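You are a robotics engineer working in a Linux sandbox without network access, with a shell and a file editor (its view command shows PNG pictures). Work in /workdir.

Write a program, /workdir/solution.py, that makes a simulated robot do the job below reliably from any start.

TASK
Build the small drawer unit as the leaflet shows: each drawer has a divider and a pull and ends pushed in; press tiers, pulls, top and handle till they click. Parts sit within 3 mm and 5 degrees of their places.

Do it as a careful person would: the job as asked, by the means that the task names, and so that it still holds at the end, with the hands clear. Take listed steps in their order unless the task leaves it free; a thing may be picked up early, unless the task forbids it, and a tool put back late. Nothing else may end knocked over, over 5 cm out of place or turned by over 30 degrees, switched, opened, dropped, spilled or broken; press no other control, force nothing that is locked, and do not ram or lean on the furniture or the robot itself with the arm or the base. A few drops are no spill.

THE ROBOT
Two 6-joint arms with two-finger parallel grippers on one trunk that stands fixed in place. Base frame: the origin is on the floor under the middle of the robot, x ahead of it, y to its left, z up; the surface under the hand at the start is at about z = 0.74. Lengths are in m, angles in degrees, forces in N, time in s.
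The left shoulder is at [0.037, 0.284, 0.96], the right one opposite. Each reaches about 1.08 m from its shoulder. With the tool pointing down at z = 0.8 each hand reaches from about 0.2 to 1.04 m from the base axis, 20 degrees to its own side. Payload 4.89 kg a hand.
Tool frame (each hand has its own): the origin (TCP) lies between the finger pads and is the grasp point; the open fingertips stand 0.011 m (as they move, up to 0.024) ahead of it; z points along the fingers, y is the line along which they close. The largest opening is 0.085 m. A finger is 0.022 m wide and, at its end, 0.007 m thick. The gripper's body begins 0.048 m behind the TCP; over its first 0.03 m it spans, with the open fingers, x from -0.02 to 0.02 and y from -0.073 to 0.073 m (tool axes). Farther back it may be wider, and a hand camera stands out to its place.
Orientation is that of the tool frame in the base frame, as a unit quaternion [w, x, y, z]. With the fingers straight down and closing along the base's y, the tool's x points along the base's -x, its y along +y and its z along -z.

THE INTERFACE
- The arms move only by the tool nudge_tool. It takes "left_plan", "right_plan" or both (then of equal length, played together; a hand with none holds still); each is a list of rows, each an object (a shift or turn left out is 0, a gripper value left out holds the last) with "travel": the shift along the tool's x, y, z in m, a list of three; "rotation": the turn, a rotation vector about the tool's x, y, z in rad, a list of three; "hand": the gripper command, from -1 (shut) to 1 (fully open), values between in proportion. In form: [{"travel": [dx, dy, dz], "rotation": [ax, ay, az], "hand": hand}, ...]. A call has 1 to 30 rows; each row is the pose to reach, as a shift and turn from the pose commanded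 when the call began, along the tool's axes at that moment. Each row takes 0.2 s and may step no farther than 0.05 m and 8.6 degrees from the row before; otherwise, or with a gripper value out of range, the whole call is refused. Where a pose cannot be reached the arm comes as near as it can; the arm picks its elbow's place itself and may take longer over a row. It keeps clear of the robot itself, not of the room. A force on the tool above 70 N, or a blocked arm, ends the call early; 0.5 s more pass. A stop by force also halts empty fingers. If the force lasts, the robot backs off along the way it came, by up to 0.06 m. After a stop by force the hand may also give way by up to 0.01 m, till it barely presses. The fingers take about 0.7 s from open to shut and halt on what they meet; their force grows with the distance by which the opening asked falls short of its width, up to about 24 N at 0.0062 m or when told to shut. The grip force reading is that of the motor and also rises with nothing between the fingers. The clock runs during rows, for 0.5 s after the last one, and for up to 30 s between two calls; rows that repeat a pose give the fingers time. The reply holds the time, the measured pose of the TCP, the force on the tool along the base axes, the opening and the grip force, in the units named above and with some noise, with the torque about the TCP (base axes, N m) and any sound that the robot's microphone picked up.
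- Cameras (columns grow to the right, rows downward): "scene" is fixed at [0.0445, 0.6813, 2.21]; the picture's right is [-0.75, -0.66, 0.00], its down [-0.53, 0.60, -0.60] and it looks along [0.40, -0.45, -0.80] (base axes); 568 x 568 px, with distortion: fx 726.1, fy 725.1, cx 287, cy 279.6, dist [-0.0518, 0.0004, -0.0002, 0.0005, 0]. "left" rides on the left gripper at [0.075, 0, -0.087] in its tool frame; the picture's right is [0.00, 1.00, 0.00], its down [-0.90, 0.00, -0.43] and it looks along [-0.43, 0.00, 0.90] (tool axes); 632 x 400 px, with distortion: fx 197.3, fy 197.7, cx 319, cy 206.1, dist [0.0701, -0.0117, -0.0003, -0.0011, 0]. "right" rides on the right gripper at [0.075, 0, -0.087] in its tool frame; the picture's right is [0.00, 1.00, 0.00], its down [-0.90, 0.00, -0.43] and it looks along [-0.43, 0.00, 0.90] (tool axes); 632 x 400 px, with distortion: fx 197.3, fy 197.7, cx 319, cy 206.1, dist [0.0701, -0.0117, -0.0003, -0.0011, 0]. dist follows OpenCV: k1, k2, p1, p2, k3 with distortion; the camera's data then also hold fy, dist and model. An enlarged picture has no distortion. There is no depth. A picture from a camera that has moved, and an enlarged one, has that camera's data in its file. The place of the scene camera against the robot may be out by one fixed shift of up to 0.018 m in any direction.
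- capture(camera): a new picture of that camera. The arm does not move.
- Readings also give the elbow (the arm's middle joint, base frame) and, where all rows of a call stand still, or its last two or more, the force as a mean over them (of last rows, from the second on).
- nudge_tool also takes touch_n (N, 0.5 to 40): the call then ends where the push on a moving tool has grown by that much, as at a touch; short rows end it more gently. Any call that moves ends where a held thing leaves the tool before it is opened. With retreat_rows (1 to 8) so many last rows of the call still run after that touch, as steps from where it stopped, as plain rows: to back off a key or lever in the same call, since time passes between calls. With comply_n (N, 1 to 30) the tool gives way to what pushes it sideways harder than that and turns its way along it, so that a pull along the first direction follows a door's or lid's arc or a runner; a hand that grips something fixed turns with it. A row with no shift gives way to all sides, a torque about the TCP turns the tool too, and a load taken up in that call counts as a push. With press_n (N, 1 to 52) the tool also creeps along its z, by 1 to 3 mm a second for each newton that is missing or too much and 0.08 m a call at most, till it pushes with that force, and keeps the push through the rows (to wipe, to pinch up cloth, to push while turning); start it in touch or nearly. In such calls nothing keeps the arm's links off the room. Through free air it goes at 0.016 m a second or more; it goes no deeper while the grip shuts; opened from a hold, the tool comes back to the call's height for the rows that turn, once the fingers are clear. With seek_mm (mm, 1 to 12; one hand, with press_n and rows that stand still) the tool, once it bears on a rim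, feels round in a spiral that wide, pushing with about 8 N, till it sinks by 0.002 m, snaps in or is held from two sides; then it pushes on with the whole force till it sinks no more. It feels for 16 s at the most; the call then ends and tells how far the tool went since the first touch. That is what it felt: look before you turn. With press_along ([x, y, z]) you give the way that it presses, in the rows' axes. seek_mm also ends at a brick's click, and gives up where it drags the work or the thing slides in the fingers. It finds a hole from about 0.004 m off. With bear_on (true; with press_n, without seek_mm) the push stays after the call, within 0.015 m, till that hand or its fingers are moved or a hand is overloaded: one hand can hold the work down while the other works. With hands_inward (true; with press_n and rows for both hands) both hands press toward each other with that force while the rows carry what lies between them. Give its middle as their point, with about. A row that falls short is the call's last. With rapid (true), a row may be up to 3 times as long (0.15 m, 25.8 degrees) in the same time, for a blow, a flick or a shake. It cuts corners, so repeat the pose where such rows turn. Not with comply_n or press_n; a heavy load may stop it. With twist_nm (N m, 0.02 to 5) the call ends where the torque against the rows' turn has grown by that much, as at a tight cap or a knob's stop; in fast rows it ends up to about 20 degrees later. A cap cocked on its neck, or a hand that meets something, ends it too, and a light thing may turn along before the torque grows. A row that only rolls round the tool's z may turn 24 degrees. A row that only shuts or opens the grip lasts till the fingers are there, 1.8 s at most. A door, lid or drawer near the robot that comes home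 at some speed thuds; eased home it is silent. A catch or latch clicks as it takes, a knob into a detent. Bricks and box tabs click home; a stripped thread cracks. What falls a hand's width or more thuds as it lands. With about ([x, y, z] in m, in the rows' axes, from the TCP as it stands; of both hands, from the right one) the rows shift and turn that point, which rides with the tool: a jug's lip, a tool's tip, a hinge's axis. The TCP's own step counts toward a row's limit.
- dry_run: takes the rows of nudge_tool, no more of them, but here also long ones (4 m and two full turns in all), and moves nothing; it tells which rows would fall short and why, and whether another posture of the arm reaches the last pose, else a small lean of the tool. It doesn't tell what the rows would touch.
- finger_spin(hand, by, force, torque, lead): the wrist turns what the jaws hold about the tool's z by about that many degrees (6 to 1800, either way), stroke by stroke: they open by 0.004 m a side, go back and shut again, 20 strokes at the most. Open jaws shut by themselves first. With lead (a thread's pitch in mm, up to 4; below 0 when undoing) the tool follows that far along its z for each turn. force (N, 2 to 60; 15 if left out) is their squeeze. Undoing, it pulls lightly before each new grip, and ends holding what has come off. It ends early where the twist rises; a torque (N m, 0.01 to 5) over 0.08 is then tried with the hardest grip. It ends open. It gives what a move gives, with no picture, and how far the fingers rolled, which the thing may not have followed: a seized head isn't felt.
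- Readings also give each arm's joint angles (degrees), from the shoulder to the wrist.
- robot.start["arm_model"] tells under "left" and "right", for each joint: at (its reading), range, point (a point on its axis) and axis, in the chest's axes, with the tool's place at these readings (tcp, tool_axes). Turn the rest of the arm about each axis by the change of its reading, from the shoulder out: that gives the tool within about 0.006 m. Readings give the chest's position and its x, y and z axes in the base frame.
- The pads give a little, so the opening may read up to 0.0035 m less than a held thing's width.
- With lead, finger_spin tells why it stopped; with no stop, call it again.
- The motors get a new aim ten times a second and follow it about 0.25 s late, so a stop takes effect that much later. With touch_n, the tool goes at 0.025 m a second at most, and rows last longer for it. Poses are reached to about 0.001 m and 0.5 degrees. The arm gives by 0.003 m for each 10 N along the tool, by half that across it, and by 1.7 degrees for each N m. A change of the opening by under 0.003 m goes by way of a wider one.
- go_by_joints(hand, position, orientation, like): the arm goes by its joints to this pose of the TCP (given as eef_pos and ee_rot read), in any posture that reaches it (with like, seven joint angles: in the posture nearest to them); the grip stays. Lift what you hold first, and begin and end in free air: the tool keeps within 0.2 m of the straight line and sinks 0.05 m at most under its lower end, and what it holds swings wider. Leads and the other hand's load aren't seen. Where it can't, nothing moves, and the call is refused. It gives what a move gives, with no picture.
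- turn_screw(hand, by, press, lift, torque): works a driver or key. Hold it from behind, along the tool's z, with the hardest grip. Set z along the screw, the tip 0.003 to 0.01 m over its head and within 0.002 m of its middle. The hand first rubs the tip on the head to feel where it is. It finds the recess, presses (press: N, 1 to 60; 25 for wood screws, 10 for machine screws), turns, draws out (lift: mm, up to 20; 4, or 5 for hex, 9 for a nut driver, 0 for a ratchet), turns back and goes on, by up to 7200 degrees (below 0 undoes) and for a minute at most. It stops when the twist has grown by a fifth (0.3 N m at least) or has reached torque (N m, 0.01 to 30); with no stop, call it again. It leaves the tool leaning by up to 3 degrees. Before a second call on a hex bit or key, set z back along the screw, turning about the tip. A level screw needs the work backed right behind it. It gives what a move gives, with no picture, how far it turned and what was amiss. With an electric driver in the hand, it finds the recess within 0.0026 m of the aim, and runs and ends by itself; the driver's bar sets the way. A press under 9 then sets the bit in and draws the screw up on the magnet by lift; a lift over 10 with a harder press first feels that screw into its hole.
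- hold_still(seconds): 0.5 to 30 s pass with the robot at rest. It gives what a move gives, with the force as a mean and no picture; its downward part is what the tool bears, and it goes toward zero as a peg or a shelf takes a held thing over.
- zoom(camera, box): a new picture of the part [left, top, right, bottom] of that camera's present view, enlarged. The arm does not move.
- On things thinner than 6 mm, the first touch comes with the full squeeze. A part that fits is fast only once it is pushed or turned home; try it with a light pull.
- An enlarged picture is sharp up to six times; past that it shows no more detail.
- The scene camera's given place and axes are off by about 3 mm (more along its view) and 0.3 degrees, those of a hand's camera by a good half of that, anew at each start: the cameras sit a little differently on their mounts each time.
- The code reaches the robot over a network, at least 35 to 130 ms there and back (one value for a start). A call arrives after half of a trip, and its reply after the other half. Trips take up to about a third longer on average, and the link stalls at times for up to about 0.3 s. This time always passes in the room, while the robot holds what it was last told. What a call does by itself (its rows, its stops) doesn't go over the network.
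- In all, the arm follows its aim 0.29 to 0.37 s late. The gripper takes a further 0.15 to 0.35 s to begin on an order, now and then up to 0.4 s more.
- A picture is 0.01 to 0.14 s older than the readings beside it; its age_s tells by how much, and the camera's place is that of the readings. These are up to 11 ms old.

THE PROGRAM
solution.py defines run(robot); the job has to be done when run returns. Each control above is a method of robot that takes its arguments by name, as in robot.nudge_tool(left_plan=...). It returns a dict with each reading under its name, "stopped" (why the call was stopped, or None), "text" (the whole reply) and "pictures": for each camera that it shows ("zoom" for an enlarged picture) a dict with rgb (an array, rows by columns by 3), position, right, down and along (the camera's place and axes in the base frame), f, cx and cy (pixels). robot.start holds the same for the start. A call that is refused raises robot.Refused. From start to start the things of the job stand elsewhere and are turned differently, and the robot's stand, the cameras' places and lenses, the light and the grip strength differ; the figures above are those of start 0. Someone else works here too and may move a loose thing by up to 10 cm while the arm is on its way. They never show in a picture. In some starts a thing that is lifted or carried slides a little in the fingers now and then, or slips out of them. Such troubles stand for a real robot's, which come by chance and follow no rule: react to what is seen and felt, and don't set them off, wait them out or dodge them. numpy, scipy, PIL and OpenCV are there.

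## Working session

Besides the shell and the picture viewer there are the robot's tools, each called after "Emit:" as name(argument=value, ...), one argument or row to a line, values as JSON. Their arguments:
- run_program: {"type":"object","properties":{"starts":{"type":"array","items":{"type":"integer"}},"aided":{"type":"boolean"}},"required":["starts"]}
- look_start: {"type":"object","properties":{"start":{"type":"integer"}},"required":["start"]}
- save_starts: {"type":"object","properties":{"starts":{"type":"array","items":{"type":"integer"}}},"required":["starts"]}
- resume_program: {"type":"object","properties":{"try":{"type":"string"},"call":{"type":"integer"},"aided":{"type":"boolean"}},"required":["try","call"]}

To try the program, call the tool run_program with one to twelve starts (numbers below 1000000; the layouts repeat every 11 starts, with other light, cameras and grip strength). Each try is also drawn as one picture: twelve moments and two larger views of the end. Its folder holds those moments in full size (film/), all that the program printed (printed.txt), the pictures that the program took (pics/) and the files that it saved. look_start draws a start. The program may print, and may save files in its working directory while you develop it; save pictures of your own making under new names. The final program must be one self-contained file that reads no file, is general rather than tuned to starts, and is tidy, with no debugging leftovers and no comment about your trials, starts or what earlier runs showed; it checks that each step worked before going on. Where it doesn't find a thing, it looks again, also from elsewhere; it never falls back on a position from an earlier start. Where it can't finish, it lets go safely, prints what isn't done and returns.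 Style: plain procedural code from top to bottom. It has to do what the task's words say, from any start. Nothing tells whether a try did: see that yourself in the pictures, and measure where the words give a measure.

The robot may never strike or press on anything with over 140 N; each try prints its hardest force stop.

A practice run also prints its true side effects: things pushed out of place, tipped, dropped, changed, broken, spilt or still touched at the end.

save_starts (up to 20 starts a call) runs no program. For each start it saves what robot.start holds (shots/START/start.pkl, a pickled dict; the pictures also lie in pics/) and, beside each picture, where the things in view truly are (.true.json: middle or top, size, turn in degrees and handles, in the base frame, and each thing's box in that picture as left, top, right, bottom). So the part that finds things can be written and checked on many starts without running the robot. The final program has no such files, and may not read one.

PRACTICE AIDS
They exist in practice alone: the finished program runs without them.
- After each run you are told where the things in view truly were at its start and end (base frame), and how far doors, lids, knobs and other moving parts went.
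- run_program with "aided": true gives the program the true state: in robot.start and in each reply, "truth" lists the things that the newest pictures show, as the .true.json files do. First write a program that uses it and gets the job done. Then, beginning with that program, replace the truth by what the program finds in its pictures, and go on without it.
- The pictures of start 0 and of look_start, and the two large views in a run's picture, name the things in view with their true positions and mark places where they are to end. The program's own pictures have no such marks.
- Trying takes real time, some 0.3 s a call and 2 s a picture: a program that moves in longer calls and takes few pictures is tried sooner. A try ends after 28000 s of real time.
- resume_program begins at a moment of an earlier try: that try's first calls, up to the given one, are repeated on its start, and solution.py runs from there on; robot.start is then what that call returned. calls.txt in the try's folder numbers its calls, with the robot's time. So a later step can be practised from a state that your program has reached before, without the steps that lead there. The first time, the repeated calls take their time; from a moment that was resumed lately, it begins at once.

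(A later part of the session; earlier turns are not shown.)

```bash
cd /workdir; sed -n 358,446p dev/p1_base.py; sed -n 1,135p dev/p2_see.py
```

```text
def play(paths, opening=None, **options):
    """Takes each hand through its list of poses, one a row. Returns why it stopped early, or None.

    Rows count from the commanded pose, which is not reported: it is kept as the
    hand's aim and drawn toward the readings by as much as it is in doubt.
    """
    count = max(len(path) for path in paths.values())
    count += count > 1 and not options
    paths = {hand: list(path) + [path[-1]] * (count - len(path)) for hand, path in paths.items()}
    done = 0
    while done < count:
        size = 1
        while size < min(30, count - done) and all(
                apart(world["aim"][hand], path[done + size])[1] < 170 for hand, path in paths.items()):
            size += 1
        plans = {}
        for hand, path in paths.items():
            steps = [unscrew(inverse(world["aim"][hand]) @ tool) for tool in path[done:done + size]]
            plans[hand + "_plan"] = [{"travel": step[:3].tolist(), "rotation": step[3:].tolist()} for step in steps]
            if opening is not None:
                plans[hand + "_plan"][0]["hand"] = float(2 * opening / FULL_OPENING - 1)
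        note(world["robot"].nudge_tool(**plans, **options))
        stopped = world["reply"]["stopped"]
        astray = [hand for hand, path in paths.items()
                  if not follow_aim(hand, [world["aim"][hand]] + path[done:done + size], stopped, options)]
        if stopped or astray:
            return stopped or "the arm fell short"
        done += size
    return None


def follow_aim(hand, path, stopped, options):
    """Updates a hand's aim after a call. Returns whether the aim is still known."""
    tool = tool_at(hand)
    aim = path[-1]
    if stopped and "lies on the row's line" in stopped:
        dense = [between(a, b, share) for a, b in zip(path, path[1:]) for share in np.linspace(0, 1, 9)]
        aim = min(dense, key=lambda point: np.linalg.norm(point[:3, 3] - tool[:3, 3]))
        stopped = None
    distance, angle = apart(aim, tool)
    loaded = np.linalg.norm(force_on(hand)) > 2.5
    if stopped or distance > (0.03 if loaded else 0.007) or angle > 3:
        world["aim"][hand], world["doubt"][hand] = tool, (2 * MM) ** 2
        return False
    if apart(path[0], aim)[0] > MM and not loaded and not (options and world["reply"]["stopped"]):
        last_step = max(apart(a, b)[0] for a, b in zip(path[-3:], path[-3:][1:]))
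        doubt = world["doubt"][hand] + (0.15 * MM + 0.002 * apart(path[0], aim)[0]) ** 2
        trust = doubt / (doubt + (0.55 * MM + 0.05 * last_step) ** 2)
        aim, world["doubt"][hand] = between(aim, tool, trust), (1 - trust) * doubt
    world["aim"][hand] = aim
    return True


def straight(start, goal, step=0.04, degrees=7.5):
    distance, angle = apart(start, goal)
    count = int(max(np.ceil(distance / step), np.ceil(angle / degrees), 1))
    return [between(start, goal, (k + 1) / count) for k in range(count)]


def go(hand, goal, step=0.04, **options):
    return play({hand: straight(world["aim"][hand], goal, step)}, **options)


def set_fingers(hand, opening):
    return play({hand: [world["aim"][hand]]}, opening=opening)


def tool_axes(yaw, tilt=0.0):
    """Fingers down, turned by yaw and then tipped away from the camera's side by tilt."""
    return turn(UP, yaw) @ turn((0, -1, 0), tilt) @ DOWN


def viewing_pose(point, yaw, tilt, distance):
    axes = tool_axes(yaw, tilt)
    return pose(point - axes @ (CAMERA_AT + distance * CAMERA_AXES[:, 2]), axes)


def begin(robot):
    world.clear()
    start = robot.start
    world.update(robot=robot, reply=start, clicks=0, table=0.74, parts=[], held=dict.fromkeys(HANDS),
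                 tint={}, room=np.ones((1, 1, 1)), calibrated=False, setbacks=0, rng=np.random.default_rng(0))
    world["arms"] = {hand: measure_arm(start["arm_model"][hand], np.array(start["chest position"])) for hand in HANDS}
    world["aim"] = {hand: tool_at(hand) for hand in HANDS}
    world["doubt"] = dict.fromkeys(HANDS, (0.4 * MM) ** 2)
    world["mount"] = {hand: np.zeros(6) for hand in HANDS}
    world["lens"] = {hand: start["pictures"][hand] for hand in HANDS}
# ---------------------------------------------------------------- pictures

# Logarithms of red over green and of blue over green, less those of the table.
TINTS = {"table": (0.0, 0.0), "plain": (0.13, -0.1), "purple": (0.3, 0.5), "yellow": (0.34, -1.15),
         "teal": (-0.7, -0.14), "wood": (0.45, -0.6), "leaf": (-0.25, -0.9)}


def snap(hand, box):
    """An enlarged picture, with the state of the robot when it was taken."""
    reply = world["robot"].zoom(camera=hand, box=[int(round(side)) for side in box])
    listen(reply)
    return dict(reply["pictures"]["zoom"], hand=hand, tools={each: tool_at(each) for each in HANDS})


def camera_of(picture):
    return picture["tools"][picture["hand"]] @ pose(CAMERA_AT, CAMERA_AXES) @ screw(world["mount"][picture["hand"]])


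def pixels(picture, points):
    seen = carry(inverse(camera_of(picture)), points)
    return seen[..., :2] / np.maximum(seen[..., 2:], MM) * picture["f"] + (picture["cx"], picture["cy"])


def in_frame(picture, spots):
    return ((spots > 2) & (spots < np.array(picture["rgb"].shape[1::-1]) - 3)).all(-1)


def sample(image, spots):
    spots = np.clip(spots, -9, 9999).astype(np.float32)
    return cv2.remap(image, spots[..., 0], spots[..., 1], cv2.INTER_LINEAR, borderMode=cv2.BORDER_REPLICATE)


def shades(picture):
    if "shades" not in picture:
        picture["shades"] = np.log(cv2.GaussianBlur(picture["rgb"].astype(np.float32), (0, 0), 0.7) + 12)
    return picture["shades"]


def tints(picture):
    """Two colour ratios and the brightness of each pixel."""
    red, green, blue = cv2.split(np.log(cv2.GaussianBlur(picture["rgb"].astype(np.float32), (0, 0), 1.3) + 4))
    return np.dstack([red - green, blue - green, (red + green + blue) / 3])


def learn_table_tint(pictures):
    ground = table_grid(0.01, 0)[8:45, 15:95]
    for hand in HANDS:
        values = np.vstack([sample(tints(picture), pixels(picture, ground))[in_frame(picture, pixels(picture, ground))]
                            for picture in pictures if picture["hand"] == hand])
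        counts, reds, blues = np.histogram2d(values[:, 0], values[:, 1], np.arange(-0.5, 0.5, 0.01))
        red, blue = np.unravel_index(ndimage.gaussian_filter(counts, 2).argmax(), counts.shape)
        world["tint"][hand] = np.median(values[np.hypot(values[:, 0] - reds[red], values[:, 1] - blues[blue]) < 0.04], 0)


def colour_mask(picture, colour):
    if "masks" not in picture:
        values = tints(picture) - world["tint"][picture["hand"]].astype(np.float32)
        nearest = np.argmin([np.hypot(values[..., 0] - a, values[..., 1] - b) for a, b in TINTS.values()], axis=0)
        masks = {name: nearest == index for index, name in enumerate(TINTS)}
        black = masks["table"] & (values[..., 2] < -1.15)
        masks["table"] &= ~black
        light = values[..., 2] - cv2.blur(values[..., 2] * masks["table"], (99, 99)) / (
            cv2.blur(masks["table"].astype(np.float32), (99, 99)) + 0.02)
        masks["grey"] = black | masks["plain"] & (light < 0.15)
        masks["white"] = masks["plain"] & (light > -0.4)
        masks["teal"] |= (values[..., 0] < -0.16) & (np.abs(values[..., 1] + 0.13) < 0.08)
        masks["yellow"] |= masks["wood"]
        masks["wood"] |= masks["grey"]
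        picture["masks"] = masks
    return picture["masks"][colour].astype(np.float32)


def table_grid(step, height):
    x, y = np.meshgrid(np.arange(AREA[0], AREA[1], step), np.arange(AREA[2], AREA[3], step), indexing="ij")
    return np.dstack([x, y, np.full_like(x, world["table"] + height)])


# ------------------------------------------------------------ fitting edges

def behind(points, eye, frame, boxes, grow):
    """Which points the boxes hide from the eye."""
    local = carry(inverse(frame), points).astype(np.float32)
    ray = carry(inverse(frame), eye).astype(np.float32) - local
    ray = 1 / np.where(np.abs(ray) < 1e-9, 1e-9, ray)
    first, last = np.zeros((len(boxes), len(points)), np.float32), np.ones((len(boxes), len(points)), np.float32)
    for axis in range(3):
        low = (boxes[:, 2 * axis, None] - grow - local[:, axis]) * ray[:, axis]
        high = (boxes[:, 2 * axis + 1, None] + grow - local[:, axis]) * ray[:, axis]
        first, last = np.maximum(first, np.minimum(low, high)), np.minimum(last, np.maximum(low, high))
    return (first < last).any(0)


def covers_in(picture, parts):
    """All that may hide the parts in a picture: its frame, its boxes, how much to grow them, and its colour."""
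    return ([(picture["tools"][holder_of(other)] @ other["grip"] if holder_of(other) else other["pose"],
              other["shape"]["boxes"], -0.06 * MM, other["colour"]) for other in others_than(*parts)]
            + [(picture["tools"][hand], gripper_boxes(opening_of(hand))[:-1], 0.7 * MM, "grey") for hand in HANDS])


def in_view(points, picture, parts, move):
    """Which points of the parts, moved so, a picture should show."""
    eye = camera_of(picture)[:3, 3]
    clear = in_frame(picture, pixels(picture, points))
    own = [(move @ part["pose"], part["shape"]["boxes"], -0.06 * MM, part["colour"]) for part in parts]
    for frame, boxes, grow, _ in own + covers_in(picture, parts):
        if not clear.any():
            break
        ray = eye - points[clear]
        share = np.clip(((frame[:3, 3] - points[clear]) * ray).sum(1) / (ray * ray).sum(1), 0, 1)
        if np.linalg.norm(points[clear] + share[:, None] * ray - frame[:3, 3], axis=1).min() < 0.16:
            clear[clear] = ~behind(points[clear], eye, frame, boxes, grow)
    return clear


def edge_samples(parts, move, picture, stride):
    """Edge points that a picture should show, their pixels, and the direction across the edge there."""
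    eye = camera_of(picture)[:3, 3]
    points = np.vstack([carry(move @ part["pose"], part["shape"]["points"][::stride]) for part in parts])
    along = np.vstack([part["shape"]["along"][::stride] @ (move @ part["pose"])[:3, :3].T for part in parts])
    aside = np.cross(along, points - eye)
    width = np.linalg.norm(aside, axis=1) + 1e-9
    points += aside * (np.concatenate([part["shape"]["radius"][::stride] for part in parts]) / width)[:, None]
    keep = (width > 0.3 * np.linalg.norm(points - eye, axis=1)) & in_view(points, picture, parts, move)
    points, spots = points[keep], pixels(picture, points[keep])
    tangent = pixels(picture, points + MM * along[keep]) - spots
    return points, spots, tangent[:, ::-1] * (1, -1) / (np.linalg.norm(tangent, axis=1, keepdims=True) + 1e-9)


def edge_peaks(picture, spots, across, reach):
    """The strength, 0 to 1, and the exact place of the edges met on a line through each spot."""
    steps = np.arange(-reach - 2, reach + 3)
    line = spots[:, None] + steps[None, :, None] * across[:, None]
    values = sum(sample(shades(picture), line + side * (across[:, None, ::-1] * (1, -1))) for side in (-1.5, 0, 1.5))
    slope = np.linalg.norm(values[:, 2:] - values[:, :-2], axis=2) / 3
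    before, here, after = slope[:, :-2], slope[:, 1:-1], slope[:, 2:]
```

```bash
cd /workdir; cat dev/p3_move.py
```

```text
# ------------------------------------------------------------ keeping clear

@functools.lru_cache(maxsize=None)
def gripper_skin(millimetres):
    """Points on the gripper at an opening, and the extra room that each of them needs."""
    boxes, tip = gripper_boxes(millimetres * MM), tip_ahead(millimetres * MM)
    layers = [(boxes[boxes[:, 5] > tip - 0.01], 0.006, 0.0), (boxes[abs(boxes[:, 5] - tip + 0.04) < 0.01], 0.008, 0.0025),
              (boxes[boxes[:, 5] < tip - 0.05], 0.016, 0.005)]
    skins = [box_skin(some, step) for some, step, _ in layers]
    return np.vstack(skins), np.repeat([extra for _, _, extra in layers], [len(skin) for skin in skins])


def gap_to_parts(points, parts, within=0.03):
    gaps = np.full(len(points), within)
    for part in parts:
        local = carry(inverse(part["pose"]), points)
        near = ((local > part["shape"]["low"] - within) & (local < part["shape"]["high"] + within)).all(1)
        if near.any():
            gaps[near] = np.minimum(gaps[near], box_distance(local[near], part["shape"]["boxes"]))
    return gaps


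def gap_to_room(points):
    """The distance from what stands on the table and is no part."""
    heights = points[:, 2] - world["table"]
    levels = np.clip(heights / MAP_STEP, 0, world["room"].shape[2] - 1).astype(int)
    return np.hypot(map_value(world["room"], points, levels), np.maximum(0, heights - MAP_HEIGHT)) - 0.008


def arm_balls(hand, tool):
    """The arm and its hand as balls: their middles and radii."""
    joints = posture(hand, tool)[2]
    links = [np.linspace(a, b, count) for a, b, count in zip(joints, joints[1:], (8, 3, 3, 3))]
    radii = np.r_[[0.05] * 8, [0.06] * 6, [0.045] * 3, 0.075, 0.035, 0.04]
    return np.vstack(links + [carry(tool, [(0, 0, -0.07), (0, 0, -0.005), (0.082, 0, -0.106)])]), radii


def clearance(tool, opening, parts, load=None):
    """How near the hand, its wrist and its load come to the table, the room and the given parts."""
    points, extra = gripper_skin(round(opening / MM))
    if load is not None:
        points = np.vstack([points, carry(load["grip"], load["shape"]["skin"])])
        extra = np.r_[extra, np.zeros(len(points) - len(extra))]
    points = carry(tool, points)
    gaps = np.minimum(np.minimum(points[:, 2] - world["table"], gap_to_room(points)), gap_to_parts(points, parts))
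    wrist = carry(tool, [(0, 0, -0.16), (0, 0, -0.2), (0, 0, -0.25)])
    return min((gaps - extra).min(), gap_to_room(wrist).min() - 0.05, gap_to_parts(wrist, parts, 0.1).min() - 0.05)


def gap_between_arms(hand, tool, other_tool):
    balls = []
    for each, frame in ((hand, tool), (OTHER[hand], other_tool)):
        middles, radii = arm_balls(each, frame)
        load = world["held"][each]
        if load is not None:
            skin = carry(frame @ load["grip"], load["shape"]["skin"][::7])
            middles, radii = np.vstack([middles, skin]), np.r_[radii, np.full(len(skin), 0.01)]
        balls.append((middles, radii))
    (first, first_radii), (second, second_radii) = balls
    return (np.linalg.norm(first[:, None] - second, axis=2) - first_radii[:, None] - second_radii).min()


def strain(hand, tool):
    """A cost that rises toward the arm's limits, and is endless beyond them."""
    spare, roll, _ = posture(hand, tool)
    cost = np.maximum(0, 0.04 - spare) / 0.02 + np.maximum(0, np.abs(roll) - 100) / 100
    return np.where((spare < LEAST_SPARE) | (spare > 0.5) | (np.abs(roll) > 165), np.inf, cost)


# ------------------------------------------------------------------ routes

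def lean_and_yaw(tool):
    """A tool's turn as a lean, a rotation vector that is level, after a yaw."""
    axis = np.cross(-UP, tool[:3, 2])
    lean = axis / (np.linalg.norm(axis) + 1e-12) * np.arccos(np.clip(-tool[2, 2], -1, 1))
    return lean, yaw_of(Rotation.from_rotvec(-lean).as_matrix() @ tool[:3, :3] @ DOWN)


def swing(hand, start, goal):
    """Rows along a straight line, with the wrist rolling the way that keeps it inside its range."""
    (start_lean, start_yaw), (goal_lean, goal_yaw) = lean_and_yaw(start), lean_and_yaw(goal)
    options = []
    for yaw in wrapped(goal_yaw - start_yaw) + np.array([0, -360, 360]):
        angle = np.hypot(yaw, np.degrees(np.linalg.norm(goal_lean - start_lean)))
        count = int(max(np.ceil(apart(start, goal)[0] / 0.04), np.ceil(angle / 7.5), 1))
        path = [pose(start[:3, 3] + share * (goal[:3, 3] - start[:3, 3]),
                     Rotation.from_rotvec(start_lean + share * (goal_lean - start_lean)).as_matrix()
                     @ tool_axes(start_yaw + share * yaw)) for share in np.arange(1, count + 1) / count]
        options.append((np.abs(np.diff([posture(hand, tool)[1] for tool in [start] + path])).max() > 180, abs(yaw), path))
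        if not options[-1][0]:
            break
    return min(options, key=lambda option: option[:2])[2]


def within_reach(hand, tool):
    out = np.r_[tool[:2, 3] - world["arms"][hand]["base"][:2], 0]
    return shifted(tool, out / np.linalg.norm(out) * min(0, 1.1 * (posture(hand, tool)[0] - 0.9 * LEAST_SPARE)))


def route(hand, goal, opening):
    """The lowest path up, across and down to the goal that keeps clear of everything, or None."""
    start, load = world["aim"][hand], world["held"][hand]
    parts = others_than(load)
    needs = [min(0.012, clearance(end, opening, parts, load) - 0.002) for end in (start, goal)]
    lowest = min(start[2, 3], goal[2, 3])
    for height in (lowest, *(max(start[2, 3], goal[2, 3]) + np.array([0, 0.025, 0.05, 0.08, 0.12, 0.17, 0.23]))):
        tops = [within_reach(hand, shifted(end, max(0, height - end[2, 3]) * UP)) for end in (start, goal)]
        legs = [straight(start, tops[0]), [within_reach(hand, tool) for tool in swing(hand, *tops)], straight(tops[1], goal)]
        path, last = [], start
        for tool in sum(legs, []):
            if apart(last, tool)[0] > 0.2 * MM or apart(last, tool)[1] > 0.05:
                path += straight(last, tool, 0.048, 8.3)
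                last = tool
        checks = [start] + path
        checks = checks[1:] + [between(a, b, 0.5) for a, b in zip(checks, checks[1:])]
        if all(clearance(tool, opening, parts, load) >= min(
                need + 0.3 * np.linalg.norm((tool - end)[:2, 3]) + 0.002 * max(0, apart(tool, end)[1] - 2)
                for need, end in zip(needs + [0.012], (start, goal, tool))) for tool in checks):
            return path[:-1] + [between(([start] + path)[-2], goal, 0.8), goal] if path else [goal]
    return None


def resting_tool(hand):
    return pose((0.6, 0.4 * SIDE[hand], world["table"] + 0.32), tool_axes(0))


def travel(hand, goal, opening=None):
    """Takes a hand to a pose in free air; the other hand gives way first if it has to."""
    other = OTHER[hand]
    path = route(hand, goal, max(opening_of(hand), opening or 0))
    if path is None:
        raise RuntimeError("no free way for the %s hand" % hand)
    if min(gap_between_arms(hand, tool, world["aim"][other]) for tool in path) < 0.03:
        retreat = route(other, resting_tool(other), opening_of(other))
        if retreat is None or play({other: retreat}):
            raise RuntimeError("the %s hand could not give way" % other)
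    stopped = play({hand: path}, opening)
    if stopped:
        raise RuntimeError("the %s hand was stopped on its way: %s" % (hand, stopped))


def viewpoint(hand, parts, earlier=()):
    """The cost and the pose of a hand whose camera sees the parts well, unlike in earlier pictures, or None."""
    point = np.mean([centre_of(part) for part in parts], axis=0)
    other = OTHER[hand]
    lens = {"hand": hand, "f": 200.0, "cx": 316, "cy": 200, "rgb": np.zeros((400, 632))}
    options = []
    for distance, tilt, yaw in itertools.product((0.31, 0.36, 0.42), (25, 0, -15, 45) if earlier else (25, 0), range(0, 360, 30)):
        tool = viewing_pose(point, yaw, tilt, distance)
        if (np.isinf(strain(hand, tool)) or SIDE[hand] * tool[1, 3] < -0.18 or gap_between_arms(hand, tool, world["aim"][other]) < 0.05
                or clearance(tool, opening_of(hand), others_than()) < 0.015):
            continue
        view = dict(lens, tools={hand: tool, other: tool_at(other)})
        shares = [len(edge_samples([part], np.eye(4), view, 4)[0]) * 4 / len(part["shape"]["points"]) for part in parts]
        shift, angle = apart(world["aim"][hand], tool)
        sameness = sum(np.exp(6 * (camera_of(view)[:3, 2] @ camera_of(picture)[:3, 2] - 1)) for picture in earlier)
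        options.append((0.3 * shift + 0.001 * angle + 0.2 * strain(hand, tool) - 0.004 * tilt * (not earlier) + 2 * distance
                        - 0.3 * np.log(np.array(shares) + 0.02).mean() + sameness, tool))
    return min(options, key=lambda option: option[0], default=None)


def watch(hand, parts):
    best = viewpoint(hand, parts)
    if best:
        travel(hand, best[1])


# ------------------------------------------------------------------ grasps

def pinch_sites(kind):
    """Where fingertips may close on an upright part: their middle in mm, the axis they close along, the width, a cost."""
    sites = {
        "tier": [((side * 47.5, y, 18), 0, 3, abs(y) / 30) for side in (-1, 1) for y in (4, -16, 24)]
        + [((x, 63.5, 18), 1, 3, 0.3 + abs(x) / 30) for x in (0, -20, 20)],
        "drawer": [((x, -61.8, 7), 1, 2.4, abs(x) / 30) for x in (0, -24, 24)]
        + [((x, 61.8, 10), 1, 2.4, 1 + abs(x) / 30) for x in (0, -20, 20)]
        + [((side * 43.8, y, 10), 0, 2.4, abs(y) / 30) for side in (-1, 1) for y in (-10, -30, 34)],
        "pull": [((0, 0, 3), 1, 24, 0), ((0, -9.5, 3), 0, 13.3, 2), ((0, 7, 3), 0, 31.8, 1)],
        "divider": [((x, 0, 14), 1, 2.9, abs(x) / 15) for x in (0, -12, 12, -22, 22)] + [((0, 0, 21), 1, 2.9, 3)],
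        "tray": [((x, side * 63.5, 5), 1, 3, abs(x) / 30) for side in (-1, 1) for x in (0, -20, 20)]
        + [((side * 47.5, y, 5), 0, 3, abs(y) / 40) for side in (-1, 1) for y in (-22, 22)],
        "handle": [((0, 0, 19), 0, 71.4, 0)] + [((x, 0, 27), 1, 10.6, 3 + abs(x) / 15) for x in (0, -12, 12)]}
    return sites[kind]


def rescue_sites(kind):
    """Where a fallen part may be pinched, from whatever side: the middle in mm, the axis, the width."""
    posts = [((x, y, 8), 1, 12) for x in (-62.5, 62.5) for y in (-59, 59)]
    sites = {
        "tier": posts + [((side * 47.5, y, z), 0, 3) for side in (-1, 1) for y in (-25, 0, 25) for z in (22, 32)]
        + [((x, 63.5, 26), 1, 3) for x in (-22, 0, 22)] + [((x, -48, 1.5), 2, 3) for x in (-20, 20)],
        "drawer": [((side * 43.8, y, 18), 0, 2.4) for side in (-1, 1) for y in (-35, -10, 36)]
        + [((x, side * 61.8, 14), 1, 2.4) for side in (-1, 1) for x in (-22, 0, 22)],
        "pull": [((0, 7, 9), 0, 31.8), ((0, -5, 9), 0, 13.5), ((0, 0, 9), 1, 24), ((0, -3, 9), 2, 17.8)],
        "divider": [((x, 0, 15), 2, 30) for x in (-30, -20, -10, 10, 20, 30)] + [((x, 0, 15), 1, 2.9) for x in (-28, 0, 28)],
        "tray": posts + [((x, side * 63.5, 8), 1, 3) for side in (-1, 1) for x in (-22, 0, 22)]
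        + [((side * 47.5, y, 8), 0, 3) for side in (-1, 1) for y in (-25, 25)],
        "handle": [((0, 0, 28), 0, 71.4), ((0, 0, 36), 1, 10.6), ((0, 0, 36), 2, 9.3)]}
    return sites[kind]


def make_grasps(kind, trials):
    """Of the trials, each the fingertips' middle, the tool's axes, a width and a cost, those at which the open fingers fit."""
    grasps = []
    for tip, axes, width, cost in trials:
        opening = min(FULL_OPENING, (width + 11) * MM)
        tool = pose(tip * MM - axes[:, 2] * tip_ahead(width * MM), axes)
        points, extra = gripper_skin(round(opening / MM))
        if (box_distance(carry(tool, points), SHAPES[kind]["boxes"]) - extra / 2).min() > 0.0012:
            grasps.append({"tool": tool, "width": width * MM, "opening": opening, "cost": cost})
    return grasps


@functools.lru_cache(maxsize=None)
def grasps_of(kind):
    """The tool poses, in the part's frame, at which an upright part is taken."""
    return make_grasps(kind, [(point + 9 * abs(np.sin(np.radians(tilt))) * UP, tool_axes(yaw + 90 * (axis == 0), tilt), width, cost)
                              for point, axis, width, cost in pinch_sites(kind) for yaw in (0, 180) for tilt in range(-60, 61, 5)])


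@functools.lru_cache(maxsize=None)
def rescue_grasps_of(kind, flat):
    """Grasps on a fallen part. One that lies flat is aimed at higher up, since the fingertips then feel their way down."""
    trials = []
    for (point, axis, width), side, angle in itertools.product(rescue_sites(kind), (-1, 1), range(0, 360, 15)):
        across = side * np.eye(3)[axis]
        along = turn(across, angle) @ np.roll(across, 1)
        axes = np.c_[np.cross(across, along), across, along]
        trials += [(point + depth * along, axes, width, 2 - depth / 3) for depth in (-1.5, 2, 5)[not flat:]]
    return make_grasps(kind, trials)


def loose_grasps_on(part):
    """Grasps round the whole of a part from any side, which can only serve to shift it."""
    shape, trials = part["shape"], []
    for yaw, tilt, aside in itertools.product(range(0, 360, 15), range(-40, 41, 20), (-8, 0, 8)):
        axes = part["pose"][:3, :3].T @ tool_axes(yaw, tilt)
        across = (shape["skin"] - shape["middle"]) / MM @ axes[:, 1]
        if np.ptp(across) < 70:
            tip = shape["middle"] / MM + axes @ (aside, (across.min() + across.max()) / 2, 1)
            trials.append((tip, axes, np.ptp(across) - 3, abs(aside) / 8))
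    return make_grasps(part["kind"], trials)


def lies_flat(part):
    return bool(np.ptp(carry(part["pose"], part["shape"]["corners"])[:, 2]) < 0.009)


def lifted(part, place, tool):
    """The tool drawn up along its pads, till its fingertips are over the part at that place and over all loose parts."""
    top = max(carry(place, part["shape"]["corners"])[:, 2].max() + 0.012, world["table"] + 0.068)
    way = UP - tool[2, 1] * tool[:3, 1]
    return shifted(tool, way / max(way[2], 0.3) * max(0.02, top - carry(tool, gripper_skin(20)[0])[:, 2].min()))


def fingers_fit(part, place, grasp, parts):
    """Whether the open hand gets down to its grasp on a part at that place, and up again."""
    tool = place @ grasp["tool"]
    top = lifted(part, place, tool)
    return all(clearance(between(tool, top, share), grasp["opening"], parts + [dict(part, pose=place)] * (share > 0)) > 0.0016
               for share in (0, 0.3, 0.6, 1))


def ways_to_pick(part, rescue, grasps=None):
    """The hands that may take a part, their grasps, and what each pair costs. Setbacks shuffle the costs a little."""
    if holder_of(part):
        return [holder_of(part)], [dict(part["grasp"], tool=inverse(part["grip"]))], np.zeros((1, 1))
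    if grasps is None:
        grasps = grasps_of(part["kind"]) + (rescue_grasps_of(part["kind"], lies_flat(part)) if rescue else [])
    grasps = [grasp for grasp in grasps if lean_of(part["pose"] @ grasp["tool"]) < 62]
    picks = part["pose"] @ np.reshape([grasp["tool"] for grasp in grasps], (-1, 4, 4))
    costs = np.array([np.array([grasp["cost"] for grasp in grasps]) + lean_of(picks) / 20 + 2 * np.maximum(0, -SIDE[hand] * picks[:, 1, 3])
                      + np.maximum(strain(hand, picks), strain(hand, shifted(picks, 0.07 * UP))) for hand in HANDS])
    return HANDS, grasps, costs + world["rng"].random(costs.shape) * max(0, world["setbacks"] - 1)


def picks_of(part, grasps=None):
    """The hands and grasps, the best first, at which the fingers get at a part however it lies."""
    hands, grasps, costs = ways_to_pick(part, True, grasps)
    for h, g in zip(*np.unravel_index(np.argsort(costs, axis=None), costs.shape)):
        if np.isfinite(costs[h, g]) and (holder_of(part) or fingers_fit(part, part["pose"], grasps[g], others_than(part))):
            yield hands[h], grasps[g]


def plan_move(part, places, steepest=62, on_the_way=np.eye(4), extra=0.0, rescue=False):
    """The best hand, grasp and place for taking a part to one of the places, or None."""
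    hands, grasps, pick_costs = ways_to_pick(part, rescue)
    tools = np.reshape([grasp["tool"] for grasp in grasps], (-1, 4, 4))
    picks, puts = part["pose"] @ tools, np.array(places)[:, None] @ tools
    hovers = (np.array(places) @ on_the_way)[:, None] @ tools
    swings = np.arccos(np.clip(((picks[..., :3, :3] * puts[..., :3, :3]).sum((-1, -2)) - 1) / 2, -1, 1))
    leans = np.where(lean_of(puts) < steepest + 12 * bool(holder_of(part)), lean_of(puts), np.inf)
    costs = np.array([cost + np.reshape(extra, (-1, 1)) + swings / 7 + leans / 30
                      + np.maximum(strain(hand, puts), strain(hand, shifted(hovers, 0.06 * UP)))
                      for hand, cost in zip(hands, pick_costs)])
    parts, can_pick, tests = others_than(part), {}, 0
    for index in np.argsort(costs, axis=None):
        h, p, g = np.unravel_index(index, costs.shape)
        if np.isinf(costs[h, p, g]) or tests > 600:
            break
        if g not in can_pick:
            can_pick[g] = holder_of(part) or fingers_fit(part, part["pose"], grasps[g], parts)
        if can_pick[g]:
            tests += 1
            if all(fingers_fit(part, place, grasps[g], parts) for place in (places[p], places[p] @ on_the_way)):
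                return {"hand": hands[h], "grasp": grasps[g], "place": places[p], "cost": costs[h, p, g]}
    return None


def hands_fit(part, first, second, gap=0.007):
    """Whether one hand can come to its grasp on a part, and leave it again, while the other one holds its own."""
    for still, moving in ((first, second), (second, first)):
        points, boxes = gripper_skin(round(moving["opening"] / MM))[0], gripper_boxes(still["opening"])
        for back in (0, 0.015, 0.04, 0.08):
            skin = carry(moving["tool"] @ pose(-back * UP), points)
            if (box_distance(carry(inverse(still["tool"]), skin), boxes).min() < gap
                    or back and box_distance(skin, part["shape"]["boxes"]).min() < 0.0016):
                return False
    return True


def meeting_place(part, giver, first, second):
    """A pose of the part in the air at which both hands, each from its own side, have their grasps on it, or None."""
    places = np.tile(np.eye(4), (20000, 1, 1))
    places[:, :3, :3] = Rotation.random(len(places), 0).as_matrix()
    middles = world["rng"].uniform((0.68, -0.2, world["table"] + 0.12), (0.9, 0.2, world["table"] + 0.34), (len(places), 3))
    places[:, :3, 3] = middles - places[:, :3, :3] @ part["shape"]["middle"]
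    costs = 6 * middles[:, 2] + 30 * np.maximum(0, 0.12 - table_margin(middles))
    for hand, grasp in ((giver, first), (OTHER[giver], second)):
        tools = places @ grasp["tool"]
        costs += strain(hand, tools) + strain(hand, tools @ pose(-0.15 * UP)) + (lean_of(tools) / 45) ** 2
        costs[(lean_of(tools) > 72) | (SIDE[hand] * tools[:, 1, 2] > -0.3)] = np.inf
    for index in np.argsort(costs)[:40]:
        load = dict(part, grip=inverse(first["tool"]))
        if np.isfinite(costs[index]) and all(clearance(places[index] @ grasp["tool"], grasp["opening"], others_than(part), held) > 0.02
                                             for grasp, held in ((first, load), (second, None))):
            return places[index]
    return None


def plan_handover(part):
    """A way to pick a part up as it lies and to pass it to the other hand, which takes it by its top, or None."""
    seconds = [grasp for grasp in grasps_of(part["kind"]) if round(lean_of(grasp["tool"])) in (0, 15, 30, 45)]
    seconds.sort(key=lambda grasp: grasp["cost"] + lean_of(grasp["tool"]) / 12)
    for (hand, first), second in itertools.product(itertools.islice(picks_of(part), 40), seconds):
        if -0.8 < second["tool"][:3, 2] @ first["tool"][:3, 2] < 0.6 and hands_fit(part, first, second):
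            place = meeting_place(part, hand, first, second)
            if place is not None:
                return {"hand": hand, "grasp": first, "place": place, "second": second}
    return None
```

```bash
cd /workdir; cat dev/p4_find.py
```

```text
# -------------------------------------------------------------- the survey

# Stops of both hands: x, the left and the right y, height, yaw and tilt.
SURVEYS = (
    [(0.775, 0.36, -0.16, 0.28, 0, 0), (0.895, 0.36, -0.16, 0.28, 0, 15),
     (0.895, 0.1, -0.42, 0.28, 0, 15), (0.775, 0.1, -0.42, 0.28, 0, 0)],
    [(0.72, 0.05, -0.52, 0.27, -30, 0), (0.88, 0.2, -0.52, 0.27, 0, 20),
     (0.86, 0.24, -0.29, 0.27, -60, 0), (0.72, 0.24, -0.29, 0.27, 60, 0)])
CLOSE_VIEWS = [(0.76, 0.2, -0.26, 0.16, -115, 0), (0.78, 0.2, -0.26, 0.17, 0, 10), (0.76, 0.22, -0.28, 0.16, 115, 0)]


def list_parts():
    for colour in ("grey", "yellow", "purple"):
        new_part(colour + " tier", "tier", colour)
    new_part("top tray", "tray", "white")
    for kind, colour in (("drawer", "white"), ("pull", "teal")):
        for number in (1, 2, 3):
            new_part("%s %d" % (kind, number), kind, colour)
    rack = new_part("rack", "rack", "wood")
    for slot in range(3):
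        mount(new_part("divider %d" % (slot + 1), "divider", "grey"), rack, pose((0, 0.035 * slot, 0.006)))
    new_part("handle", "handle", "grey")


def overview(stops):
    """Both hands take a picture at each stop."""
    pictures = []
    for x, left_y, right_y, height, yaw, tilt in stops:
        paths = {hand: swing(hand, world["aim"][hand], pose((x, y, world["table"] + height), tool_axes(yaw * SIDE[hand], tilt)))
                 for hand, y in zip(HANDS, (left_y, right_y))}
        if play({hand: path + path[-1:] for hand, path in paths.items()}) and world["reply"]["stopped"]:
            raise RuntimeError("the hands were stopped during the survey")
        for hand in HANDS:
            lens = world["lens"][hand]
            pictures.append(snap(hand, (lens["cx"] - 190, 0, lens["cx"] + 190, 240)))
    return pictures


def find(part, pictures):
    """Looks for an upright part, with all that rests on it."""
    rack, last = named("rack"), part["last"]
    if part["placed"]:
        top = max((copy for copy in with_riders(part, np.eye(4)) if copy["kind"] in ("tier", "drawer", "tray")),
                  key=lambda copy: copy["pose"][2, 3])
        tops = proposals(top, pictures, world["table"] + top["pose"][2, 3], (last[:3, 3], 0.15), 8)
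        poses = [min((place @ pose(axes=turn(UP, yaw)) @ inverse(top["pose"]) for yaw in (0, 180)),
                     key=lambda each: apart(last, each)[1]) for place in tops]
    elif part["kind"] == "handle" and rack["pose"] is not None:
        holes = rack["pose"] @ pose((0, 0.107, 0.007))
        poses = [holes] + proposals(part, pictures, world["table"] + 0.016, (holes[:3, 3], 0.06), 8)
    else:
        poses = proposals(part, pictures, world["table"], ((0.9, 0.0), 1.0), 12)
    place, quality = best_pose(part, pictures, poses)
    if quality > 0.2:
        put(part, place)


def confirm(part, pictures):
    """Checks that a part, and what lies loose on it, is about where it was; if not, it is lost."""
    place, quality = best_pose(part, pictures, [part["pose"]])
    if quality < 0.2:
        return lose(part)
    put(part, place)
    if part["base"] is not None:
        part["seat"] = inverse(part["base"]["pose"]) @ place


# ------------------------------------------------------------- fallen parts

def paint(image, picture, frame, boxes, value):
    corners = boxes[:, [(x, y, z) for x in (0, 1) for y in (2, 3) for z in (4, 5)]]
    for spots in np.clip(8 * pixels(picture, carry(frame, corners)), -1e6, 1e6).astype(np.int32):
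        cv2.fillConvexPoly(image, cv2.convexHull(spots), value, shift=3)
    return image


def evidence(picture, part):
    """A picture at half its size that holds 1 where only the part explains a colour, -1 where it isn't, 0 where it may hide."""
    bare, other_colour, like_colour, white_floor = range(4)
    blocks = []
    for frame, boxes, _, colour in covers_in(picture, [part]):
        alike = colour == part["colour"] or {colour, part["colour"]} in ({"white", "grey"}, {"wood", "yellow"})
        for box in boxes:
            floor = min(box[1] - box[0], box[3] - box[2]) > 0.07 and box[5] < 0.02 and frame[2, 2] > 0.99
            label = like_colour if alike else bare if floor else other_colour
            if floor and (colour, part["colour"]) == ("white", "grey"):
                label = white_floor
            blocks.append((carry(frame, box.reshape(3, 2).T)[:, 2].max(), frame, box + 0.002 * np.tile((-1, 1), 3), label))
    labels = np.zeros(picture["rgb"].shape[:2], np.uint8)
    for _, frame, box, label in sorted(blocks, key=lambda block: block[0]):
        paint(labels, picture, frame, box[None], label)
    shown, light = 2 * colour_mask(picture, part["colour"]) - 1, tints(picture)[..., 2]
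    lit = cv2.dilate(light * (labels == white_floor), np.ones((int(0.15 * picture["f"]),) * 2, np.uint8))
    values = np.choose(labels, [shown, np.maximum(shown, 0), 0 * shown, np.clip((lit - light - 0.5) / 0.25, -1, 1)])
    return {"hand": picture["hand"], "tools": picture["tools"], "rgb": cv2.pyrDown(values),
            "f": picture["f"] / 2, "cx": picture["cx"] / 2, "cy": picture["cy"] / 2}


def new_edges(picture, part):
    """The edges that no known thing explains, at half size: a smooth field of twice the angle across them."""
    dx, dy = (cv2.Sobel(shades(picture), -1, *way) / 4 for way in ((1, 0), (0, 1)))
    slope = np.sqrt((dx * dx + dy * dy).sum(2)) + 1e-6
    sharp = np.clip((slope - cv2.GaussianBlur(slope, (0, 0), 2.5)) / 0.04, 0, 1)
    field = np.dstack([(dx * dx - dy * dy).sum(2), 2 * (dx * dy).sum(2)]) * (sharp / slope ** 2)[..., None]
    for other in others_than(part):
        for spot in edge_samples([other], np.eye(4), picture, 1)[1]:
            cv2.circle(field, (round(spot[0]), round(spot[1])), 4, (0, 0), -1)
    for frame, boxes, _, _ in covers_in(picture, world["parts"]):
        paint(field, picture, frame, boxes + 0.002 * np.tile((-1, 1), 3), (0, 0))
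    return sum(weight * cv2.GaussianBlur(cv2.pyrDown(field), (0, 0), blur) for weight, blur in ((1.3, 1.0), (3.5, 4.0)))


def gap_to_all(points, part):
    """How far points are from whatever the part could rest on."""
    return np.minimum(np.minimum(points[:, 2] - world["table"], gap_to_room(points) + 0.008),
                      gap_to_parts(points, others_than(part), 0.08))


def likely_spots(part, views):
    """Points at which all views show the part's colour, the likeliest first; it most likely fell where it was carried."""
    size = np.linalg.norm(part["shape"]["high"] - part["shape"]["low"])
    heights, levels = np.arange(0.003, 0.2, 0.007), []
    for height in heights:
        ground = table_grid(MAP_STEP, height)
        total, count = 0, 0
        for view in views:
            spots = pixels(view, ground)
            total, count = total + in_frame(view, spots) * sample(view["rgb"], spots), count + in_frame(view, spots)
        level = (world["margin"] > 0) * np.maximum(0, total / (count + 1)) ** 2
        points = ground[level > 0]
        level[level > 0] *= (gap_to_all(points, part) < size / 3) * np.where(gap_to_room(points) > -0.006, 1, 0.1)
        levels.append(level)
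    field = ndimage.gaussian_filter(np.dstack(levels), (size / 6 / MAP_STEP, size / 6 / MAP_STEP, 0.8))
    if part["last"] is not None:
        trail = np.linspace(part["taken_at"], carry(part["last"], part["shape"]["middle"]), 20)
        away = np.linalg.norm((ground[:, :, None] - trail)[..., :2], axis=3).min(2)
        field *= 0.15 + 0.85 * np.exp(-(away[..., None] / 0.1) ** 2)
    found = []
    while len(found) < 4 and field.max() > 0.002:
        i, j, k = np.unravel_index(field.argmax(), field.shape)
        found.append(table_grid(MAP_STEP, heights[k])[i, j])
        field[np.linalg.norm((ground - found[-1])[..., :2], axis=2) < size / 2 + 0.02] = 0
    return found


def likeness(part, views, axes, middles):
    """How well the part, in each of many poses, covers what the views show of its colour and of new edges."""
    shape = part["shape"]
    skin, points, ahead = (middles[:, None] + (each - shape["middle"]) @ axes.transpose(0, 2, 1) for each in (
        shape["probes"], shape["points"][:70], shape["points"][:70] + MM * shape["along"][:70]))
    total = -100 * np.maximum(0, world["table"] - skin[..., 2].min(1))
    for view in views:
        spots = pixels(view, points)
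        (dx, dy), (even, odd) = (np.moveaxis(each, -1, 0) for each in (pixels(view, ahead) - spots, sample(view["edges"], spots)))
        edges = (even * (dy * dy - dx * dx) - odd * 2 * dx * dy) / (dx * dx + dy * dy + 0.05)
        total += (sample(view["rgb"], pixels(view, skin)) + 1.5 * in_frame(view, spots) * edges).mean(1) / len(views)
    return total


def match_colour(part, views, spot):
    """Unlike poses near the spot, some level and some in any turn, at which the part is most like what the views show."""
    shape, rng = part["shape"], world["rng"]
    level = [turn(UP, yaw) @ turn(axis, angle) for yaw in range(0, 360, 6)
             for axis, angle in (((1, 0, 0), 0), ((1, 0, 0), 90), ((1, 0, 0), 180), ((1, 0, 0), 270), ((0, 1, 0), 90))]
    found = []
    for axes, freedom in ((np.array(level), UP), (Rotation.random(900, 0).as_matrix(), np.ones(3))):
        middles, best = np.tile(spot, (len(axes), 1)), np.full(len(axes), -np.inf)
        for scale in np.geomspace(1, 0.1, 130):
            steps = scale * rng.standard_normal((len(axes), 6)) * (rng.random((len(axes), 6)) < 0.5)
            turned = Rotation.from_rotvec(0.25 * freedom * steps[:, 3:]).as_matrix() @ axes
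            moved = middles + (0.005 + 0.06 * shape["high"][0]) * steps[:, :3]
            tried = likeness(part, views, turned, moved)
            better = tried > best
            axes[better], middles[better], best[better] = turned[better], moved[better], tried[better]
            keep = np.argsort(-best)[:max(100, int(0.98 * len(axes)))]
            axes, middles, best = axes[keep], middles[keep], best[keep]
        unlike = []
        for each, middle in zip(axes, middles):
            if all(np.abs((each * other[:3, :3]).sum(0)).min() < 0.97 for other in unlike):
                unlike.append(pose(middle - each @ shape["middle"], each))
        found += unlike[:5]
    return found


def fit_freely(part, pictures, poses):
    """Of the poses and their half turns, each fitted in every way, the one that explains most edges, and its fit."""
    def fitted(place, shift, swing, rough):
        result = fit([dict(part, pose=place)], pictures, pose(carry(place, part["shape"]["middle"])), [shift] * 3 + [swing] * 3, rough)
        return result["move"] @ place, result

    def half_turns(place):
        return [place] + [spun(place, carry(place, part["shape"]["middle"]), axis, 180) for axis in place[:3, :3].T]

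    def worst_first(options):
        return sorted(options, key=lambda option: option[1]["gain"])

    swing = 5 if part["kind"] == "pull" else 3
    ranked = worst_first(fitted(each, 3, swing, True) for place in poses for each in half_turns(place))
    best = worst_first(fitted(place, 1.5, swing / 2, False) for place, _ in ranked[-4:])[-1]
    return worst_first(fitted(place, 1.5, swing / 2, False) for place in half_turns(best[0]))[-1]


def look_around(part, spot):
    """Pictures of a spot from four sides."""
    marker, pictures = dict(part, pose=pose(spot - part["shape"]["middle"])), []
    for _ in range(4):
        options = [(viewpoint(hand, [marker], pictures), hand) for hand in HANDS]
        if any(view for view, _ in options):
            (_, tool), hand = min((option for option in options if option[0]), key=lambda option: option[0][0])
            travel(hand, tool)
            pictures.append(look(hand, [marker], 0.045))
    return pictures


def recognise(part, spot, pictures, far_views):
    """Notes how the part lies, and in which other part if any, if the pictures show it near the spot."""
    views = [dict(evidence(picture, part), edges=new_edges(picture, part)) for picture in pictures]
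    spot = min(likely_spots(part, views + far_views) or [spot], key=lambda each: np.linalg.norm(each - spot))
    place, result = fit_freely(part, pictures, match_colour(part, views, spot))
    if (not is_sound(result, 0.52) or not -0.012 < gap_to_all(carry(place, part["shape"]["skin"]), part).min() < 0.006
            or likeness(part, views, place[None, :3, :3], carry(place, [part["shape"]["middle"]])) < 0.7):
        return
    if part["kind"] == "divider" and place[2, 2] < 0:
        place = spun(place, carry(place, part["shape"]["middle"]), place[:3, 0], 180)
    part["astray"] = True
    put(part, place)
    for other in sorted(others_than(part), key=lambda other: other["pose"][2, 3]):
        inside = np.abs(carry(inverse(other["pose"]), centre_of(part))[:2]) < 0.9 * other["shape"]["high"][:2]
        if other["kind"] in ("tier", "drawer", "tray") and inside.all() and other["pose"][2, 3] < centre_of(part)[2] - 0.002:
            mount(part, other, inverse(other["pose"]) @ place)


def hunt(part, pictures):
    """Looks closely wherever a missing part's colour shows; the part may lie in any way."""
    far_views = [evidence(picture, part) for picture in pictures]
    for spot in likely_spots(part, far_views):
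        if part["pose"] is None:
            recognise(part, spot, look_around(part, spot), far_views)


def survey():
    """Finds out where every part is, looking from more places if one is missing. Returns the pictures."""
    pictures = overview(SURVEYS[0])
    if not world["tint"]:
        learn_table_tint(pictures)
        outline_table(pictures)
    for part in mounted_on(None):
        if part["pose"] is not None and not holder_of(part):
            confirm(part, pictures)
    for stops in ([], SURVEYS[1]):
        missing = [part for part in mounted_on(None) if part["pose"] is None and not part["astray"]]
        pictures += overview(stops) if missing else []
        for part in missing:
            find(part, pictures)
    for part in mounted_on(None):
        if part["placed"] and part["pose"] is None:
            put(part, part["last"])
    for part in others_than():
        if part["base"] is not None and not part["placed"]:
            confirm(part, pictures)
    return pictures
```

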